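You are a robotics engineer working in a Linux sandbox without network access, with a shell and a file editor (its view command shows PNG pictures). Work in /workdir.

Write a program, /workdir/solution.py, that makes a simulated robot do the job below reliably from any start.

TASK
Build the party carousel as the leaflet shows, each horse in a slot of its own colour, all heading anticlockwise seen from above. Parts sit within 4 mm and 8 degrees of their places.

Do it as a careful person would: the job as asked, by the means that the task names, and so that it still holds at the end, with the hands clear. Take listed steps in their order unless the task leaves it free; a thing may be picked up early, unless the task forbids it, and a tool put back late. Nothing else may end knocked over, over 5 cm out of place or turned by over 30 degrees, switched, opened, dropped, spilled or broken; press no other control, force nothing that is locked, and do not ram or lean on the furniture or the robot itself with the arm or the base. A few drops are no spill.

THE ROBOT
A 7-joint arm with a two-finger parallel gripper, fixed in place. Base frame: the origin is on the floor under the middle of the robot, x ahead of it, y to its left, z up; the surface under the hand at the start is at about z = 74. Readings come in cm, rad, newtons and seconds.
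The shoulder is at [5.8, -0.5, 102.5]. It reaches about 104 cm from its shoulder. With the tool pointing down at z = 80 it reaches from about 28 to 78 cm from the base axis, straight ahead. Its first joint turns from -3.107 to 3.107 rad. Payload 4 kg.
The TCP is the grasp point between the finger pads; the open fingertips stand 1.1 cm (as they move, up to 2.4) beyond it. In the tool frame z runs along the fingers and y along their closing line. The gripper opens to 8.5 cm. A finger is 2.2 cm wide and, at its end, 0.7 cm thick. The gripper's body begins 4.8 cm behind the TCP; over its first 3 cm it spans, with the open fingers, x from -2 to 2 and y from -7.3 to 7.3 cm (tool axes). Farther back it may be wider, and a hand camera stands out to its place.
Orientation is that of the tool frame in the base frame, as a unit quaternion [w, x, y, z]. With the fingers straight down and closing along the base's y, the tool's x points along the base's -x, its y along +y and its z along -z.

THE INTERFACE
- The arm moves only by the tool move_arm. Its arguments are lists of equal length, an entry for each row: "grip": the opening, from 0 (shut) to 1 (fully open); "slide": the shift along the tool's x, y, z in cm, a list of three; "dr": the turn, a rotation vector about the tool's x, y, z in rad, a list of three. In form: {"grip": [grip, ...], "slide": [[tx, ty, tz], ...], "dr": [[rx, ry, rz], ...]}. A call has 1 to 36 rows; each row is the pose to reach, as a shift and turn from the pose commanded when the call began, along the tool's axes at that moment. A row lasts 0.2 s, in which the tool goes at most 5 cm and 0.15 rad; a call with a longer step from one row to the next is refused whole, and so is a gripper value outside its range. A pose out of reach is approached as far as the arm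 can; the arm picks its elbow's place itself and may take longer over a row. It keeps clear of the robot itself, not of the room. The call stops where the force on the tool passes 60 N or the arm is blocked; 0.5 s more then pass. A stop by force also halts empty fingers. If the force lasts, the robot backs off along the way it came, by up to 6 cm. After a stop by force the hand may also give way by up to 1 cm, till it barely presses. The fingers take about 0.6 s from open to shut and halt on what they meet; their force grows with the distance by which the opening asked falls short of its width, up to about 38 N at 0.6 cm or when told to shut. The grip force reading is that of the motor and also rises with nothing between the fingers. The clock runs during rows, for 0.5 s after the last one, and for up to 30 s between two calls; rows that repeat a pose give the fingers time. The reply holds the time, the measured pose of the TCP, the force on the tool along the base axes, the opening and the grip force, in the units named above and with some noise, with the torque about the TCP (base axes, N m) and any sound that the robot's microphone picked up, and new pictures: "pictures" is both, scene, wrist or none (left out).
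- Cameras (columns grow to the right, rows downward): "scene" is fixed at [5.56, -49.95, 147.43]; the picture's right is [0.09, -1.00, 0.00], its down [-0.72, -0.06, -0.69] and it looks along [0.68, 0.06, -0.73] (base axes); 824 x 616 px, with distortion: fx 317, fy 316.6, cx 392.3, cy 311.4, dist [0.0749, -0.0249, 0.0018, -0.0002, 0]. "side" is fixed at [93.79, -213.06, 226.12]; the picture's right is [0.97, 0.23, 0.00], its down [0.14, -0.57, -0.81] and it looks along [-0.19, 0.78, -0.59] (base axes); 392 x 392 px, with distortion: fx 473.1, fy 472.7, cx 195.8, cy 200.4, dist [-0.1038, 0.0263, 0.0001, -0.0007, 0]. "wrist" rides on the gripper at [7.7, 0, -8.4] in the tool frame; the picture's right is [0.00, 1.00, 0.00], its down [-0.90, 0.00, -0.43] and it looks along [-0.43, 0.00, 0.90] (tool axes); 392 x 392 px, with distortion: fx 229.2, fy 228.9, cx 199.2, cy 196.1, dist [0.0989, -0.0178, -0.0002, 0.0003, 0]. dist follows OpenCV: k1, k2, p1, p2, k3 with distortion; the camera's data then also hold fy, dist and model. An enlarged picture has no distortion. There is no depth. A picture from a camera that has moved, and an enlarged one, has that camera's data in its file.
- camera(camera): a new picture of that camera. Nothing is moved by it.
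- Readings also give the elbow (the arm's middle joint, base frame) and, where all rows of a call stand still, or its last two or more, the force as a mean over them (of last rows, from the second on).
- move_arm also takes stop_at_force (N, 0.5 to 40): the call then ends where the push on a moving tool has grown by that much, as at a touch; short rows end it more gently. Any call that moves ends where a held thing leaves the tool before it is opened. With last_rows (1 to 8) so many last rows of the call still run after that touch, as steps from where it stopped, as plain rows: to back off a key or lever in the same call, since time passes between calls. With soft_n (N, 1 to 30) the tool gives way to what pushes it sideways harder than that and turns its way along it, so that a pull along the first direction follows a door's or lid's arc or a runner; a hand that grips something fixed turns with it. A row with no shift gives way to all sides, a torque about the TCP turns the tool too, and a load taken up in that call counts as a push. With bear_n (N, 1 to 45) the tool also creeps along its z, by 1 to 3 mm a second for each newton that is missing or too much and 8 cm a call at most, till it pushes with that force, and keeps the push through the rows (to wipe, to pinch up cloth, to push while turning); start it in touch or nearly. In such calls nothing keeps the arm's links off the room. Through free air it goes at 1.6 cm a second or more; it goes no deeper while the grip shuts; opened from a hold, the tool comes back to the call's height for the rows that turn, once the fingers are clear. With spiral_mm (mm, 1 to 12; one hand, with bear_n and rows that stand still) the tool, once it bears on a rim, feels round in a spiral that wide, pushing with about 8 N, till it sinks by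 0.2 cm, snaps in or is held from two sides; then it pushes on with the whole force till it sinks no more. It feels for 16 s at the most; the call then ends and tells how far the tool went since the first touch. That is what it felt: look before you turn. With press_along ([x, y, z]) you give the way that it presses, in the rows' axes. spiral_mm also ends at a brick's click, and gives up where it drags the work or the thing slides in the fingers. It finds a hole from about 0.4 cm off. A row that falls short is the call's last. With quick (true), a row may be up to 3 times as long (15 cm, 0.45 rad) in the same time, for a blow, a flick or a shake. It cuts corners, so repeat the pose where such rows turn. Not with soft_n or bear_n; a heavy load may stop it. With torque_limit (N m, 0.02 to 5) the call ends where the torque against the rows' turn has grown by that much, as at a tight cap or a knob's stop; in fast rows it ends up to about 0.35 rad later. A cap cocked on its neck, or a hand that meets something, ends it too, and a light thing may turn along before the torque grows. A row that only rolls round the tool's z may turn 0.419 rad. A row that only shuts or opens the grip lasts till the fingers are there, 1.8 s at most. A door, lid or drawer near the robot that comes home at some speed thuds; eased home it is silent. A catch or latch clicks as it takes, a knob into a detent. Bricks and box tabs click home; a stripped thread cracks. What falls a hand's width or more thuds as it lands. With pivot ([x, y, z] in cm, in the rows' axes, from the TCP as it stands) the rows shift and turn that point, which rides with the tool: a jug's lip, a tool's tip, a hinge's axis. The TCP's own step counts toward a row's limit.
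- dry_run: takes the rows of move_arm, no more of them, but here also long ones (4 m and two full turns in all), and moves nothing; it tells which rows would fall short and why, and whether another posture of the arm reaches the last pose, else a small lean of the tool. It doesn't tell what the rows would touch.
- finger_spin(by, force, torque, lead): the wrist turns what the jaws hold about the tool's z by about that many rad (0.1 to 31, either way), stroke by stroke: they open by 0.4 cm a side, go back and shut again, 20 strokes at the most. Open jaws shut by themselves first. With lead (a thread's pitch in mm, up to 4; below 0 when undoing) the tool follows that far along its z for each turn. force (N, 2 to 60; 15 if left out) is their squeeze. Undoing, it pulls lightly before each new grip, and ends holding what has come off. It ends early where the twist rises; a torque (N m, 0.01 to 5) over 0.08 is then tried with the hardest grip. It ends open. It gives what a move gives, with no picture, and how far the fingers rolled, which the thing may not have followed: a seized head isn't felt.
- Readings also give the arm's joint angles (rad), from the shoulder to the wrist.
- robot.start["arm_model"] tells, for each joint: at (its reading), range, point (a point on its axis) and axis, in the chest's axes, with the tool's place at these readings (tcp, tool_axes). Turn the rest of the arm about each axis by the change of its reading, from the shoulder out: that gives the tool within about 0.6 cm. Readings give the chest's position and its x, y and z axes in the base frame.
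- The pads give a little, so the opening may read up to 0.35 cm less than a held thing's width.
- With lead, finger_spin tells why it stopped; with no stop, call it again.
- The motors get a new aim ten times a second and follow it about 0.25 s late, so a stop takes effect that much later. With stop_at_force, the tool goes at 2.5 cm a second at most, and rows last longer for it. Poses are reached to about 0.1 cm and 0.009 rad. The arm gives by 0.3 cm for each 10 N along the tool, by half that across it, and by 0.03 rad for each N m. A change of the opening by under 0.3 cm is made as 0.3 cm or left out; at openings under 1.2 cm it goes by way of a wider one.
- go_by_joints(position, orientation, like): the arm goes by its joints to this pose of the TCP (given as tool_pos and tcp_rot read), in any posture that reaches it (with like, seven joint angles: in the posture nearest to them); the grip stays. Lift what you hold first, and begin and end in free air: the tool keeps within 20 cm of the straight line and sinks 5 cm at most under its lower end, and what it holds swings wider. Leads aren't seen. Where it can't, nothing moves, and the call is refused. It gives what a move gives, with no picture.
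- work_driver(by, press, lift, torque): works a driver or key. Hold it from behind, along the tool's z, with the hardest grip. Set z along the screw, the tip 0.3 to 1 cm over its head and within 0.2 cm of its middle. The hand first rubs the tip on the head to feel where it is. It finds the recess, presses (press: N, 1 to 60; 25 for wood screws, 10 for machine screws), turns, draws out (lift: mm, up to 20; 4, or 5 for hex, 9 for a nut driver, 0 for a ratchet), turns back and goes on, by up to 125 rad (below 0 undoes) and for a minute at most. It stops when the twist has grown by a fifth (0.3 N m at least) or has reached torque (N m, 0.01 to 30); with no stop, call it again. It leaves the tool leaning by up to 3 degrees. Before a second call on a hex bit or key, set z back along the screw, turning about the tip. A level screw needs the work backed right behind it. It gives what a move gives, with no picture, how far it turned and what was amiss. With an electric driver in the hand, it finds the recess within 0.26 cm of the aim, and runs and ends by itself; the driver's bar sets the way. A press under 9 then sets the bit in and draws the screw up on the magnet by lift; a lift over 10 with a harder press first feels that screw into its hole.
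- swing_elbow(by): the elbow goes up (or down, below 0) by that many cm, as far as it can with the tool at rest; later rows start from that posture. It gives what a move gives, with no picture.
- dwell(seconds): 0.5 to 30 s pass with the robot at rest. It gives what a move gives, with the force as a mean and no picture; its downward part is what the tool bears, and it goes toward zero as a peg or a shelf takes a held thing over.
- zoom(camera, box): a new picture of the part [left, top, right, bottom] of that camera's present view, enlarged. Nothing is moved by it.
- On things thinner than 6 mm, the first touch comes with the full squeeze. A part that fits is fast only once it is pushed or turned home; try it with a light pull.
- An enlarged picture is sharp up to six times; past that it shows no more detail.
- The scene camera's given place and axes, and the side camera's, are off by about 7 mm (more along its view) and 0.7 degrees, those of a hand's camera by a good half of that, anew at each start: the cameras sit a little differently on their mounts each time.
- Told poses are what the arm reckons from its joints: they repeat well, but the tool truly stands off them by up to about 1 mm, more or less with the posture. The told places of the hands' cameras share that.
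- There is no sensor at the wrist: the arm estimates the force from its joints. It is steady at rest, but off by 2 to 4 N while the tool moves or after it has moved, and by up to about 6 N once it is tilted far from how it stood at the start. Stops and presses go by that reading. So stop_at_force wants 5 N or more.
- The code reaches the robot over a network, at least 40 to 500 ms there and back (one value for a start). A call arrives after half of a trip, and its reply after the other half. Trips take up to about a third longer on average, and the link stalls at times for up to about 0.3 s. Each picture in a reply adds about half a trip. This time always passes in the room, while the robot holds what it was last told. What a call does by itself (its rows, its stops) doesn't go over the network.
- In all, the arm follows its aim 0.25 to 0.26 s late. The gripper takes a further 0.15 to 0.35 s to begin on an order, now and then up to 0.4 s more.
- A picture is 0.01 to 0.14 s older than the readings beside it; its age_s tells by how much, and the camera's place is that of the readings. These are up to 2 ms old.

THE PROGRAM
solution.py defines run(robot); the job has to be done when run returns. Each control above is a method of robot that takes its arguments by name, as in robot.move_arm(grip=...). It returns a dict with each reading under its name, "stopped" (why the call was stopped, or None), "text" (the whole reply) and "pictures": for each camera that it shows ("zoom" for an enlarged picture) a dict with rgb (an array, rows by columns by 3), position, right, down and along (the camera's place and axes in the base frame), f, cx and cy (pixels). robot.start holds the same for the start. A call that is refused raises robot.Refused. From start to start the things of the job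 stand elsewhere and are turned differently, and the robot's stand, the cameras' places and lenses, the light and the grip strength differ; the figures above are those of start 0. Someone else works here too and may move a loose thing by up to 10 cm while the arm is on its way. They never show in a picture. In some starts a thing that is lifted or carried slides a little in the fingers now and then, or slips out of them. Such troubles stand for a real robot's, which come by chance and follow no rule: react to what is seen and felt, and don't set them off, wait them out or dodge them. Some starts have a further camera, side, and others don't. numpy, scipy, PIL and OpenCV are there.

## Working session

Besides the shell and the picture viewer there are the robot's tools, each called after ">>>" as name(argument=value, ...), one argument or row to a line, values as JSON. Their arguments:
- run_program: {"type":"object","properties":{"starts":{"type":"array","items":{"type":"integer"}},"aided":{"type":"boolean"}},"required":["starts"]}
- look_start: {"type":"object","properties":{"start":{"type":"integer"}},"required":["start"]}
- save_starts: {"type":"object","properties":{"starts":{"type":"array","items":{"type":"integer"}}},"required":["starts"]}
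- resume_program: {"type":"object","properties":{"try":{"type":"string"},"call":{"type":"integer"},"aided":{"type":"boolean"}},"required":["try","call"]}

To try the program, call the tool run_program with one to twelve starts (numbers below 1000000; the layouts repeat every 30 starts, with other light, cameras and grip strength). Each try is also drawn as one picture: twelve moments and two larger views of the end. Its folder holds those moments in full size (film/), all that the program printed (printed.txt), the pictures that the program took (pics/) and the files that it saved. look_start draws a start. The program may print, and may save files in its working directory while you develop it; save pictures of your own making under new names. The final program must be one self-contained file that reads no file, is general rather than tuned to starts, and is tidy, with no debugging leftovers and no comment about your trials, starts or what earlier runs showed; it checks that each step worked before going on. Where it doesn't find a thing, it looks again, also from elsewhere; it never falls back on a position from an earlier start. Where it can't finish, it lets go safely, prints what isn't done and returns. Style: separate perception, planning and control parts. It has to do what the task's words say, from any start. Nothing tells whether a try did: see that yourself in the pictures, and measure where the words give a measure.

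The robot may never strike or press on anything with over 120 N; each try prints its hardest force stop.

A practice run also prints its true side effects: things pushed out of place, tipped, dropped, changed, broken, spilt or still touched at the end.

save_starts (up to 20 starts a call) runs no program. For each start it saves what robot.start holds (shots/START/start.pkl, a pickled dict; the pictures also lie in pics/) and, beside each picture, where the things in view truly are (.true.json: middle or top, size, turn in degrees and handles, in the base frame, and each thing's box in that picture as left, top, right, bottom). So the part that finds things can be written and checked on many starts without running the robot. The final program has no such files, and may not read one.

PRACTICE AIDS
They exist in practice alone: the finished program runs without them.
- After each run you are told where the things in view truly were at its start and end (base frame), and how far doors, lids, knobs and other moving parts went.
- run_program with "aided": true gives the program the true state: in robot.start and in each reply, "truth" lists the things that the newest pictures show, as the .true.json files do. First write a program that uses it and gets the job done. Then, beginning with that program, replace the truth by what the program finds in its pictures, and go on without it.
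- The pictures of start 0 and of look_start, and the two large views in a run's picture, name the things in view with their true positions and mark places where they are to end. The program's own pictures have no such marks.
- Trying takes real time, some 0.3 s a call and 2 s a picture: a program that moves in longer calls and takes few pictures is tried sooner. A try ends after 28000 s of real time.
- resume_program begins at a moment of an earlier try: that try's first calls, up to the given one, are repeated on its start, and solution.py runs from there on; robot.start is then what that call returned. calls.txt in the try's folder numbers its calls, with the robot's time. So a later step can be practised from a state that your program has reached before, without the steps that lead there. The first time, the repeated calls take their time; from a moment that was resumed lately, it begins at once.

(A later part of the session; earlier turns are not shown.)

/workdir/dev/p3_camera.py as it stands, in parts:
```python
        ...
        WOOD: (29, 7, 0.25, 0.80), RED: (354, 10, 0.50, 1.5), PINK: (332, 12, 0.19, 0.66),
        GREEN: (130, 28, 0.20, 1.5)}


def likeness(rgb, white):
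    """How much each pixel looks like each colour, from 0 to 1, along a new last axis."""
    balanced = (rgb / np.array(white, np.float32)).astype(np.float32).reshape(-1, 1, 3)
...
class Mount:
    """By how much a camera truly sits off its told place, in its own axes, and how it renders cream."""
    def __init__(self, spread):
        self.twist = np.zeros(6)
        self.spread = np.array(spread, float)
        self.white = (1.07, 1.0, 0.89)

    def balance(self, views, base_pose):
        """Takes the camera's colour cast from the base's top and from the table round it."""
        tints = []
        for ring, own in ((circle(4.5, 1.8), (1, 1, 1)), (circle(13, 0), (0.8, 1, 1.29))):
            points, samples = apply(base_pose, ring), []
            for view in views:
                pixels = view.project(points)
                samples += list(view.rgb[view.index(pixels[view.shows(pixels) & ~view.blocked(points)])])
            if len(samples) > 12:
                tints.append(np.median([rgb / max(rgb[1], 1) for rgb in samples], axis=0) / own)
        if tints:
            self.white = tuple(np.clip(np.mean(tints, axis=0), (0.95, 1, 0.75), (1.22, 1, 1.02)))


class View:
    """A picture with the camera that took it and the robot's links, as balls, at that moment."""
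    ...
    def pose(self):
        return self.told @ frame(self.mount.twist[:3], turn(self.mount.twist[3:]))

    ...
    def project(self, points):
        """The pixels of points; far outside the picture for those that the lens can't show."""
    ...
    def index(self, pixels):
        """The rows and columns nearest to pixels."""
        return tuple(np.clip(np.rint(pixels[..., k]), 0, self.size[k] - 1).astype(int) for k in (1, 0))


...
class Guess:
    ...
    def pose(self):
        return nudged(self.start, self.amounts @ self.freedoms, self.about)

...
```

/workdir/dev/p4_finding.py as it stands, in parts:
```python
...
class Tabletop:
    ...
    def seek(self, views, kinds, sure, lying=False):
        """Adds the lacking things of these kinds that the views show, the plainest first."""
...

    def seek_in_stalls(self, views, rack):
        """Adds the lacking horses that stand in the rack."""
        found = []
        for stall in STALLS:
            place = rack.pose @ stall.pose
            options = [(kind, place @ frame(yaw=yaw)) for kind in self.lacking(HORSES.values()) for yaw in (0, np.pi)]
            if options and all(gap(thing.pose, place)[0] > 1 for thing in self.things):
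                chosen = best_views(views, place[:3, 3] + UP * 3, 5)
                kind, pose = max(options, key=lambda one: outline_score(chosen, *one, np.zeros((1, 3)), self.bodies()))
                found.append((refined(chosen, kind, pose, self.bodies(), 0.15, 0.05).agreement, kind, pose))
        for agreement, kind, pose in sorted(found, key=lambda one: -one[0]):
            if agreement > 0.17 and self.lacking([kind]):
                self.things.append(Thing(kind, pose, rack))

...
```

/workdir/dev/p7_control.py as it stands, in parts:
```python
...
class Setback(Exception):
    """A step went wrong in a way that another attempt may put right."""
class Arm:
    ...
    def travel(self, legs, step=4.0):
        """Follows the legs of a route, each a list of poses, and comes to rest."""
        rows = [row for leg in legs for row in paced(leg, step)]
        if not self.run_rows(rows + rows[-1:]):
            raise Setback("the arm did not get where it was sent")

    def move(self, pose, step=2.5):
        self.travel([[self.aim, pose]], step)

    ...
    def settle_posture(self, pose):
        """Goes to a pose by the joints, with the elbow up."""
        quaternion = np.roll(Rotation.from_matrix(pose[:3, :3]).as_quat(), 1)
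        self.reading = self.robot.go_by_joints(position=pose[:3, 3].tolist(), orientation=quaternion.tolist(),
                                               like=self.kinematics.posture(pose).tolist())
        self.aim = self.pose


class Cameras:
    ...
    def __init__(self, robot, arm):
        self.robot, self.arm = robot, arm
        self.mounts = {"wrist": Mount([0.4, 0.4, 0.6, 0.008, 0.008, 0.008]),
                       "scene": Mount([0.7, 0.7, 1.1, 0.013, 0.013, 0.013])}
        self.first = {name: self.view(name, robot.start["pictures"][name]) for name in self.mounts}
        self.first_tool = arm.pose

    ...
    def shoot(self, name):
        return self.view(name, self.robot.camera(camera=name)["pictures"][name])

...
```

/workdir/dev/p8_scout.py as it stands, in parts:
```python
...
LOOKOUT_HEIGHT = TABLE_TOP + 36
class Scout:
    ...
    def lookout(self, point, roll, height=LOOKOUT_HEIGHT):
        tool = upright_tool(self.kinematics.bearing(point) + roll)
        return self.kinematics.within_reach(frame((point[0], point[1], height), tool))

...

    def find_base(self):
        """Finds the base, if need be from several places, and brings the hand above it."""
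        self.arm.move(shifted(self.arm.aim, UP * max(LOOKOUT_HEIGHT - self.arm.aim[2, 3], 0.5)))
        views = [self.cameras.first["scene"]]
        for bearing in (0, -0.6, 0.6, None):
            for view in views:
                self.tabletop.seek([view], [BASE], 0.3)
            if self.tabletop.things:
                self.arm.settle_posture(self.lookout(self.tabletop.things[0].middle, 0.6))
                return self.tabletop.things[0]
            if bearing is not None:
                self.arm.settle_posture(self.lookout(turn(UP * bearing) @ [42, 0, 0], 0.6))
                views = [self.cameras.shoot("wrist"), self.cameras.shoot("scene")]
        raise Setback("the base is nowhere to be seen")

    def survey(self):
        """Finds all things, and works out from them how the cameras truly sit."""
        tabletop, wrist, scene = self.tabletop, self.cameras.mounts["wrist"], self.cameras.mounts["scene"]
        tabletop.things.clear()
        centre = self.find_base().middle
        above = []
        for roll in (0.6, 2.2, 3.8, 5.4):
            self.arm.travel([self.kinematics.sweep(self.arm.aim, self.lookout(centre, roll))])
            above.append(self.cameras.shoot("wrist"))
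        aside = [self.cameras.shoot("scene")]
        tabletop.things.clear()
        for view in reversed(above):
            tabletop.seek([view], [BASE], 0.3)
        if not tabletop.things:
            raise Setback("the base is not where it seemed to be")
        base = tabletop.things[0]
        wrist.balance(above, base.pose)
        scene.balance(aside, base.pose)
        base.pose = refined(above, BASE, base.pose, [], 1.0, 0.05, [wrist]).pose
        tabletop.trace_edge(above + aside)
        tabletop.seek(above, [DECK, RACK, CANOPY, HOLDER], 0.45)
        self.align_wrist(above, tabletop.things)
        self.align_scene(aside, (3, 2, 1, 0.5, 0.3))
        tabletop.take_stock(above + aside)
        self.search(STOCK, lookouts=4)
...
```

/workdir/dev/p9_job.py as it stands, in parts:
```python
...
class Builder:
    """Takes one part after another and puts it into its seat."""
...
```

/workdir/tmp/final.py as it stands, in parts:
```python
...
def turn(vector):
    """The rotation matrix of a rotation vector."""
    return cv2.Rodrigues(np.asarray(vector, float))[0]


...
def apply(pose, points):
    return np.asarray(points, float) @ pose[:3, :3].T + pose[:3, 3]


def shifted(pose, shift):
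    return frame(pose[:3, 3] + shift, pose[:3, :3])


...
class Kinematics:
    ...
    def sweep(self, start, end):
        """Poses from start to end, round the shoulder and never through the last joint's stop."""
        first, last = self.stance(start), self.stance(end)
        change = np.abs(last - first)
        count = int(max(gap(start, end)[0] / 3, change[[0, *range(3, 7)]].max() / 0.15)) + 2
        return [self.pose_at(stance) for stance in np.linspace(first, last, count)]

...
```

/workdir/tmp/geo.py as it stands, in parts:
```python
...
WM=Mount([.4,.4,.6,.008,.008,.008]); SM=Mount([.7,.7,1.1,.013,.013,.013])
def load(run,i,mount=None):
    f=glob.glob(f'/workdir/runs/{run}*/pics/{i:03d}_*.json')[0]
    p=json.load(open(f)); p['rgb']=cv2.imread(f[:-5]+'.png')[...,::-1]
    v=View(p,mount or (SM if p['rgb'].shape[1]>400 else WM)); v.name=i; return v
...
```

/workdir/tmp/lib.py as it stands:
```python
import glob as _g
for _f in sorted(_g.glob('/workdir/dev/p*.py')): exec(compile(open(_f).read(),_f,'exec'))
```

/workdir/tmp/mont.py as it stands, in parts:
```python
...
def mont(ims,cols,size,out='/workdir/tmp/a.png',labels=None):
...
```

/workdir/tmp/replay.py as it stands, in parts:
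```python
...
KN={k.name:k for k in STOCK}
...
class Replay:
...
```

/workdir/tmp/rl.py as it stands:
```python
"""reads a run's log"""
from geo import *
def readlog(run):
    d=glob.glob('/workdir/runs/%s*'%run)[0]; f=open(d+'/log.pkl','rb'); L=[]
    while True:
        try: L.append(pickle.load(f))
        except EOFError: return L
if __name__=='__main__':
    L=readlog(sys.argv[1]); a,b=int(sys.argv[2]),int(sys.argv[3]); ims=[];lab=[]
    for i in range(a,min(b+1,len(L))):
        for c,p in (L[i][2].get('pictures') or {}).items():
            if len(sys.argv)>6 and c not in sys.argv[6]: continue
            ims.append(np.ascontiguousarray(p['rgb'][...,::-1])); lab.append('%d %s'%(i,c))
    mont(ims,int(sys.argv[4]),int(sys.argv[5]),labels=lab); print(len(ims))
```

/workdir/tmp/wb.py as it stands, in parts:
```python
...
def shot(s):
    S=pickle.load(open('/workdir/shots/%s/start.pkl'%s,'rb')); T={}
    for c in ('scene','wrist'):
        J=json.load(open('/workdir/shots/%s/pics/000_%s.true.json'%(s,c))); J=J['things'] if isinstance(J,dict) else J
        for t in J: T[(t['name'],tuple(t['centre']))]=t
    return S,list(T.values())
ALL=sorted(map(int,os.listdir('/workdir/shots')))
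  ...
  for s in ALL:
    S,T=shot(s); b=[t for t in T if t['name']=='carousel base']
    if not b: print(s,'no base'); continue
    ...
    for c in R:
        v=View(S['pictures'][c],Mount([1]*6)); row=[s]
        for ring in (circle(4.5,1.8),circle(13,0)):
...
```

```bash
cd /workdir && python3 - <<'E'
def sub(f,a,b):
    s=open(f).read(); assert s.count(a)==1,(f,a,s.count(a)); open(f,'w').write(s.replace(a,b))
sub('dev/p3_camera.py','''        GREEN: (130, 28, 0.20, 1.5)}
''','''        GREEN: (130, 28, 0.20, 1.5)}

# How a camera may render cream: as most do, warmer or cooler.
CASTS = [(1.08, 1.0, 0.88), (1.23, 1.0, 0.79), (0.96, 1.0, 0.98)]
''')
sub('dev/p3_camera.py','self.white = (1.07, 1.0, 0.89)','self.white = CASTS[0]')
sub('dev/p3_camera.py','(0.95, 1, 0.75), (1.22, 1, 1.02)','(0.88, 1, 0.68), (1.36, 1, 1.08)')
sub('dev/p4_finding.py','''    def seek_in_stalls(''','''    def begin_with_base(self, views):
        """Starts afresh with the base, whatever the colour cast of the view that shows it. Gives the base, or None."""
        self.things, self.lost = [], []
        for white, view in itertools.product(CASTS, views):
            view.mount.white = white
            self.seek([view], [BASE], 0.3)
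            if self.things:
                return self.things[0]
        return None

    def seek_in_stalls(''')
s=open('dev/p8_scout.py').read()
a=s.index('    def find_base'); b=s.index('        wrist.balance(above')
s=s[:a]+'''    def find_base(self):
        """Finds the base, if need be from several places, and brings the hand above it."""
        self.arm.move(shifted(self.arm.aim, UP * max(LOOKOUT_HEIGHT - self.arm.aim[2, 3], 0.5)))
        base = self.tabletop.begin_with_base([self.cameras.shoot("scene"), self.cameras.first["wrist"]])
        for bearing in (0, -0.6, 0.6):
            if base is None:
                self.arm.settle_posture(self.lookout(turn(UP * bearing) @ [42, 0, 0], 0.6))
                base = self.tabletop.begin_with_base([self.cameras.shoot("wrist"), self.cameras.shoot("scene")])
        if base is None:
            raise Setback("the base is nowhere to be seen")
        self.arm.settle_posture(self.lookout(base.middle, 0.6))
        return base

    def survey(self):
        """Finds all things, and works out from them how the cameras truly sit."""
        tabletop, wrist, scene = self.tabletop, self.cameras.mounts["wrist"], self.cameras.mounts["scene"]
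        centre = self.find_base().middle
        above = []
        for roll in (0.6, 2.2, 3.8, 5.4):
            self.arm.travel([self.kinematics.sweep(self.arm.aim, self.lookout(centre, roll))])
            above.append(self.cameras.shoot("wrist"))
        aside = [self.cameras.shoot("scene")]
        base = tabletop.begin_with_base(above[::-1])
        if base is None:
            raise Setback("the base is not where it seemed to be")
'''+s[b:]
s=s.replace('''self.tabletop.begin_with_base([self.cameras.shoot("scene"), self.cameras.first["wrist"]])''','''self.tabletop.begin_with_base(list(self.cameras.first.values()))''')
open('dev/p8_scout.py','w').write(s)
sub('dev/p7_control.py','''        self.mounts = {"wrist": Mount([0.4, 0.4, 0.6, 0.008, 0.008, 0.008]),
                       "scene": Mount([0.7, 0.7, 1.1, 0.013, 0.013, 0.013])}''','''        self.mounts = {"scene": Mount([0.7, 0.7, 1.1, 0.013, 0.013, 0.013]),
                       "wrist": Mount([0.4, 0.4, 0.6, 0.008, 0.008, 0.008])}''')
E
cat > tmp/wb2.py <<'E'
from wb import *
from replay import Replay
import time
rng=np.random.default_rng(int(sys.argv[1]))
for s in ALL[int(sys.argv[1])::2]:
    S,T=shot(s); b=[t for t in T if t['name']=='carousel base'][0]; out=[]; bad=False
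    for g in ((1,1,1),(1.12,1,0.92),(0.92,1,1.08)):
        S2=dict(S,pictures={c:dict(p,rgb=(p['rgb']*np.array(g)).clip(0,255)) for c,p in S['pictures'].items()})
        B=Builder(Replay([('start',{},S2)])); t0=time.time()
        base=B.tabletop.begin_with_base([B.cameras.first['scene']])
        e=None if base is None else round(float(np.linalg.norm(base.pose[:2,3]-b['centre'][:2])),1)
        out.append((e,CASTS.index(B.cameras.mounts['scene'].white))); bad|=e is None or e>3
    if bad: print(s,out,flush=True)
print('done')
E
cd tmp && (OMP_NUM_THREADS=1 python3 wb2.py 0 > o1.txt 2>&1 & OMP_NUM_THREADS=1 python3 wb2.py 1 > o2.txt 2>&1; wait); cat o1.txt o2.txt
```

```text
done
done
```

```bash
cd /workdir && cat > tmp/dr.py <<'E'
"""packs the drop samples: state, pictures, truth"""
from replay import *
np.set_printoptions(precision=1,suppress=True,linewidth=200)
TN={'column':'striped column','deck':'carousel deck','jar':'favour jar','post':'upper post','canopy':'striped canopy','flag':'carousel flag'}
if __name__=='__main__':
  OUT=[]
  for d in sorted(glob.glob('/workdir/runs/%s*/drops.pkl'%sys.argv[1])):
    run=d.split('/')[-2]; L=readlog(run); D=pickle.load(open(d,'rb')); earlier=[]
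    for rec in D:
        name=TN.get(rec['kind'],rec['kind']); T={}
        for i in rec['shots']+[rec['scene']]:
            for t in L[i][2].get('truth') or []: T[(t['name'],tuple(np.round(t['centre'],0)))]=t
        known=[apply(p,KN[n].mesh.centre) for n,p,_ in rec['things'] if n==rec['kind']]+[c for n,c in earlier if n==name]
        c=[t for t in T.values() if t['name']==name]
        c.sort(key=lambda t:-min([np.linalg.norm(k-t['centre']) for k in known],default=99))
        t=c[0] if c and min([np.linalg.norm(k-c[0]['centre']) for k in known],default=99)>1 else None
        if t: earlier.append((name,np.array(t['centre'])))
        def pack(i): return (L[i][0],L[i][2]['pictures'],[l[2] for l in L[:i+1] if 'tool_pos' in l[2]][-1])
        rd=lambda r:{k:v for k,v in r.items() if k not in('pictures','truth','text')}
        S=dict(rec,run=run,truth=t,all=list(T.values()),start=L[0][2],pics=[(a,b,rd(r)) for a,b,r in map(pack,rec['shots']+sorted({rec['scene'],rec['zoom']}))])
        k=len(glob.glob('/workdir/tmp/drops/*.pkl')); pickle.dump(S,open('/workdir/tmp/drops/%03d.pkl'%k,'wb'))
        print(k,run[-3:],rec['kind'],'from',rec['from_'][:3,3],len(rec['shots']),t and (t['centre'],t.get('tilt',0),round(float(np.linalg.norm(np.array(t['centre'][:2])-rec['from_'][:2,3])),1)))
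E
mkdir -p tmp/drops && rm -f tmp/drops/* && cd tmp && python3 dr.py 017
```

```text
0 100 blue horse from [19.  43.5 88.5] 4 ([15.8, 44.7, 79.6], 0, 3.4)
1 100 pink horse from [52.4 17.3 94.4] 4 ([67.1, 31.7, 74.7], 86, 20.6)
2 100 blue horse from [50.  31.7 82.4] 4 ([44.1, 35.6, 77.1], 56, 7.1)
3 100 green horse from [51.9 29.  82.5] 4 ([51.8, 29.1, 80.4], 0, 0.1)
4 100 jar from [42.5 23.5 91.8] 4 ([27.5, 7.7, 1.7], 89, 21.8)
5 100 jar from [48.9 22.2 92.5] 4 None
6 100 jar from [45.8 49.3 92.5] 4 None
7 100 post from [48.8 22.3 94.7] 4 None
8 100 canopy from [49.5 28.7 95.9] 4 ([52.7, 52.3, 76.2], 180, 23.8)
9 100 flag from [58.7 45.7 95.7] 4 ([60.1, 35.7, 74.6], 90, 10.1)
10 101 pink horse from [45.3 21.1 82.5] 4 ([44.4, 22.3, 80.4], 0, 1.5)
11 101 green horse from [48.6  8.6 87.5] 4 ([62.9, 3.4, 77.4], 69, 15.2)
12 101 pink horse from [43.3 27.2 94.5] 4 ([41.1, 34.7, 75.5], 74, 7.9)
13 101 blue horse from [33.7 38.2 82.5] 4 ([28.7, 43.0, 75.0], 83, 6.9)
14 101 green horse from [30.7 30.  82.6] 4 ([22.3, 25.6, 74.6], 100, 9.4)
15 101 jar from [24.8 42.  92.5] 4 ([12.8, 41.8, 76.1], 0, 12.0)
16 101 jar from [45.  19.4 92.6] 4 ([38.2, 33.6, 75.7], 89, 15.7)
17 101 jar from [56.9 19.2 92.5] 4 ([67.4, 36.1, 75.7], 89, 19.9)
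18 101 flag from [83.4 24.1 98.1] 4 ([77.7, 29.7, 74.6], 90, 8.0)
19 102 blue horse from [47.  11.4 88.5] 4 ([46.6, 20.2, 75.7], 76, 8.8)
20 102 green horse from [51.4  8.1 88.5] 4 ([54.2, 9.6, 79.0], 126, 3.2)
21 102 pink horse from [55.8 12.4 94.5] 4 ([52.8, 15.2, 80.4], 1, 4.1)
22 102 green horse from [50.9 19.9 88.5] 4 ([46.0, 21.2, 76.0], 68, 5.1)
23 102 jar from [14.7 38.5 91.3] 4 ([19.4, 40.8, 75.7], 89, 5.3)
24 102 jar from [50.  26.9 92.5] 4 ([42.9, 26.0, 76.0], 80, 7.1)
25 102 jar from [65.  33.2 91.6] 4 ([66.6, 34.2, 76.1], 0, 1.9)
26 102 flag from [ 78.3   4.8 101.9] 4 ([90.4, -1.3, 74.6], 90, 13.5)
27 103 column from [48.8 27.7 82.3] 4 ([60.9, 16.0, 75.8], 90, 16.9)
28 103 pink horse from [43.5 33.  79.5] 4 ([43.6, 32.8, 80.4], 0, 0.2)
29 103 blue horse from [41.6 25.8 80.6] 4 ([41.7, 25.7, 80.4], 1, 0.2)
30 103 green horse from [40.  26.4 82.5] 4 ([36.9, 33.7, 75.6], 86, 7.9)
31 103 pink horse from [37.4 38.4 82.6] 4 ([38.1, 38.8, 74.8], 90, 0.8)
32 103 blue horse from [41.9 42.  82.5] 4 ([41.1, 39.4, 75.3], 78, 2.7)
33 103 green horse from [49.1 35.5 82.6] 4 ([43.8, 41.9, 75.2], 81, 8.3)
34 103 deck from [64.5  3.8 84.8] 4 ([64.8, 3.9, 74.9], 0, 0.3)
35 103 jar from [39.9 39.4 89.6] 4 ([37.0, 41.7, 76.1], 75, 3.7)
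36 103 jar from [55.1 44.8 89.4] 4 ([52.6, 44.0, 76.1], 0, 2.6)
37 103 jar from [47.3 39.1 89.6] 4 ([74.6, 38.0, 75.7], 89, 27.4)
38 103 jar from [23.7 66.2 88.5] 4 ([25.0, 67.4, 76.1], 0, 1.8)
39 103 post from [90.8 19.9 92.4] 4 ([96.3, 0.6, 75.8], 90, 20.0)
40 103 canopy from [47.7 37.  96.1] 4 ([46.3, 45.0, 78.3], 19, 8.1)
41 103 flag from [60.8 34.3 90.1] 4 ([59.5, 42.2, 74.6], 90, 8.0)
42 104 blue horse from [31.9 27.4 88.4] 4 ([26.3, 30.4, 79.6], 0, 6.3)
43 104 pink horse from [60.1  6.1 94.5] 4 ([66.0, 2.7, 75.2], 102, 6.8)
44 104 jar from [64.5 29.4 92.3] 4 ([61.6, 28.3, 76.1], 0, 3.1)
45 104 post from [73.1  8.8 95.4] 4 ([22.4, -32.5, 1.8], 90, 65.4)
46 104 canopy from [51.2 32.5 95.9] 4 ([50.5, 36.2, 76.2], 0, 3.8)
47 104 flag from [67.7 19.4 97.8] 4 ([62.1, 23.3, 74.6], 90, 6.8)
48 105 pink horse from [46.1 25.6 79.5] 4 ([46.1, 25.6, 80.4], 0, 0.1)
49 105 green horse from [49.  13.1 79.5] 4 ([49.2, 13.2, 80.4], 1, 0.2)
50 105 blue horse from [38.  40.5 82.6] 4 ([31.1, 40.0, 76.1], 66, 6.9)
51 105 green horse from [46.2 31.  82.6] 4 ([39.6, 26.2, 74.3], 90, 8.2)
52 105 deck from [51.3 20.2 95.4] 4 ([70.8, 8.4, 74.9], 180, 22.8)
53 105 jar from [44.1 39.2 89.6] 4 ([28.0, 45.6, 75.7], 89, 17.3)
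54 105 jar from [28.2 51.9 88.4] 4 ([30.6, 51.4, 76.1], 0, 2.4)
55 105 jar from [35.8 56.3 88. ] 4 ([35.6, 56.4, 76.1], 0, 0.2)
56 105 jar from [51.  13.8 92.7] 4 ([55.5, 18.4, 77.5], 89, 6.4)
57 105 post from [51.3 20.2 92.4] 4 ([52.2, 18.8, 92.3], 29, 1.7)
58 105 canopy from [51.3 20.3 96. ] 4 ([44.1, 30.8, 80.6], 49, 12.8)
59 105 flag from [51.7 21.3 99. ] 4 ([48.7, 21.5, 76.5], 90, 3.0)
60 106 green horse from [32.5 30.  85.5] 4 ([28.6, 29.8, 79.6], 1, 3.9)
61 106 deck from [56.8 12.3 95.4] 4 ([62.1, 5.7, 80.4], 35, 8.5)
62 106 jar from [56.8 12.3 95.4] 4 None
63 106 jar from [56.  23.  89.5] 4 ([52.1, 31.8, 76.1], 0, 9.6)
64 106 jar from [48.6 25.6 92.6] 4 ([45.9, 29.1, 76.1], 0, 4.4)
65 106 jar from [37.8 44.1 89.4] 4 ([31.9, 49.5, 76.1], 0, 8.0)
66 106 post from [37.8 44.1 89.4] 4 None
67 106 canopy from [44.7 37.2 96. ] 4 ([43.5, 40.2, 76.2], 0, 3.2)
68 106 flag from [68.6 15.8 93.7] 4 ([65.2, 19.8, 74.6], 90, 5.3)
69 108 pink horse from [45.6 28.2 82.5] 4 ([42.8, 35.5, 74.3], 90, 7.8)
70 108 blue horse from [42.7 26.4 88.6] 4 ([35.0, 31.4, 74.3], 90, 9.1)
71 108 green horse from [37.9 20.7 79.5] 4 ([37.9, 20.8, 80.4], 0, 0.1)
72 108 pink horse from [33.1 30.3 85.5] 4 ([26.9, 36.8, 79.6], 1, 9.0)
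73 108 blue horse from [47.8 12.6 85.6] 4 ([48.6, 16.8, 76.8], 99, 4.3)
74 108 green horse from [52.4 18.4 87.5] 4 ([56.8, 19.4, 75.5], 105, 4.6)
75 108 jar from [39.2 33.4 92.6] 4 ([33.7, 38.0, 76.1], 0, 7.2)
76 108 jar from [31.9 55.2 92.3] 4 ([29.5, 64.4, 76.1], 0, 9.5)
77 108 flag from [ 45.2  19.6 104. ] 4 ([60.0, 32.0, 74.6], 90, 19.3)
78 109 green horse from [ 35.3 -18.7  88.6] 4 ([37.2, -16.0, 77.3], 87, 3.3)
79 109 jar from [52.7 10.3 92.6] 4 ([57.6, 16.9, 75.7], 89, 8.2)
80 109 jar from [47.3 34.4 89.5] 4 ([45.7, 32.5, 76.1], 0, 2.5)
81 109 jar from [64.3 22.2 92.4] 4 ([58.9, 25.0, 75.7], 89, 6.1)
82 109 canopy from [ 41.5 -16.2  96. ] 4 ([41.5, -16.0, 94.2], 0, 0.2)
83 109 flag from [ 49.1 -39.1  99. ] 4 ([51.5, -39.1, 74.6], 90, 2.4)
```

```bash
cd /workdir && python3 - <<'E'
import sys; sys.path.insert(0,'tmp')
from rl import *
import re
for run in ('017_start106','017_start109'):
    L=readlog(run)
    for i,l in enumerate(L):
        if 'left the tool' in str(l[2].get('stopped')):
            g=max(k for k in range(i) if L[k][0]=='move_arm' and L[k][1]['grip'][0]==0 and L[k][1]['slide'][-1][2]>-0.01 and len(L[k][1]['grip'])==3)
            print(run,i,g,len(l[1]['grip']),l[2]['stopped'][:20],'since grip',round(l[2]['t']-L[g][2]['t'],1),L[g][2]['tool_pos'],l[2]['tool_pos'],[(t['centre'],t.get('tilt')) for k in range(i,i+9) for t in L[k][2].get('truth') or [] if 'horse' in t['name'] and t.get('tilt',0)>5][-1:])
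ims=[];lab=[]
for k in (1,2,8,11,12,13,19,20,22,30,50,52,57,58,59,61,73,74,78,24):
    S=pickle.load(open('tmp/drops/%03d.pkl'%k,'rb')); best=None
    for n,P,r in S['pics']:
        for c,p in P.items():
            if c!='wrist': continue
            v=View(p,WM); u=v.project(np.array(S['truth']['centre'])); d=np.linalg.norm(u-[196,150])
            if best is None or d<best[0]: best=(d,u,p)
    h=60 if S['kind'] not in('deck','canopy') else 100
    ims.append(np.ascontiguousarray(cv2.getRectSubPix(best[2]['rgb'],(2*h,2*h),tuple(map(float,best[1])))[...,::-1])); lab.append('%d %s'%(k,S['kind']))
mont(ims,5,300,labels=lab)
E
```

```text
017_start106 85 83 25 stopped in row 10: t since grip 6.1 [19.62, 35.91, 85.34] [27.76, 32.71, 98.8] [([26.2, 37.4, 76.1], 89)]
017_start106 164 162 22 stopped in row 9: th since grip 5.7 [32.38, 23.16, 85.41] [35.37, 21.93, 98.93] [([32.7, 22.8, 79.6], 7)]
017_start109 79 77 27 stopped in row 19: t since grip 7.0 [34.45, 24.4, 85.34] [37.89, -6.7, 98.83] [([43.0, -4.3, 75.4], 78)]
```

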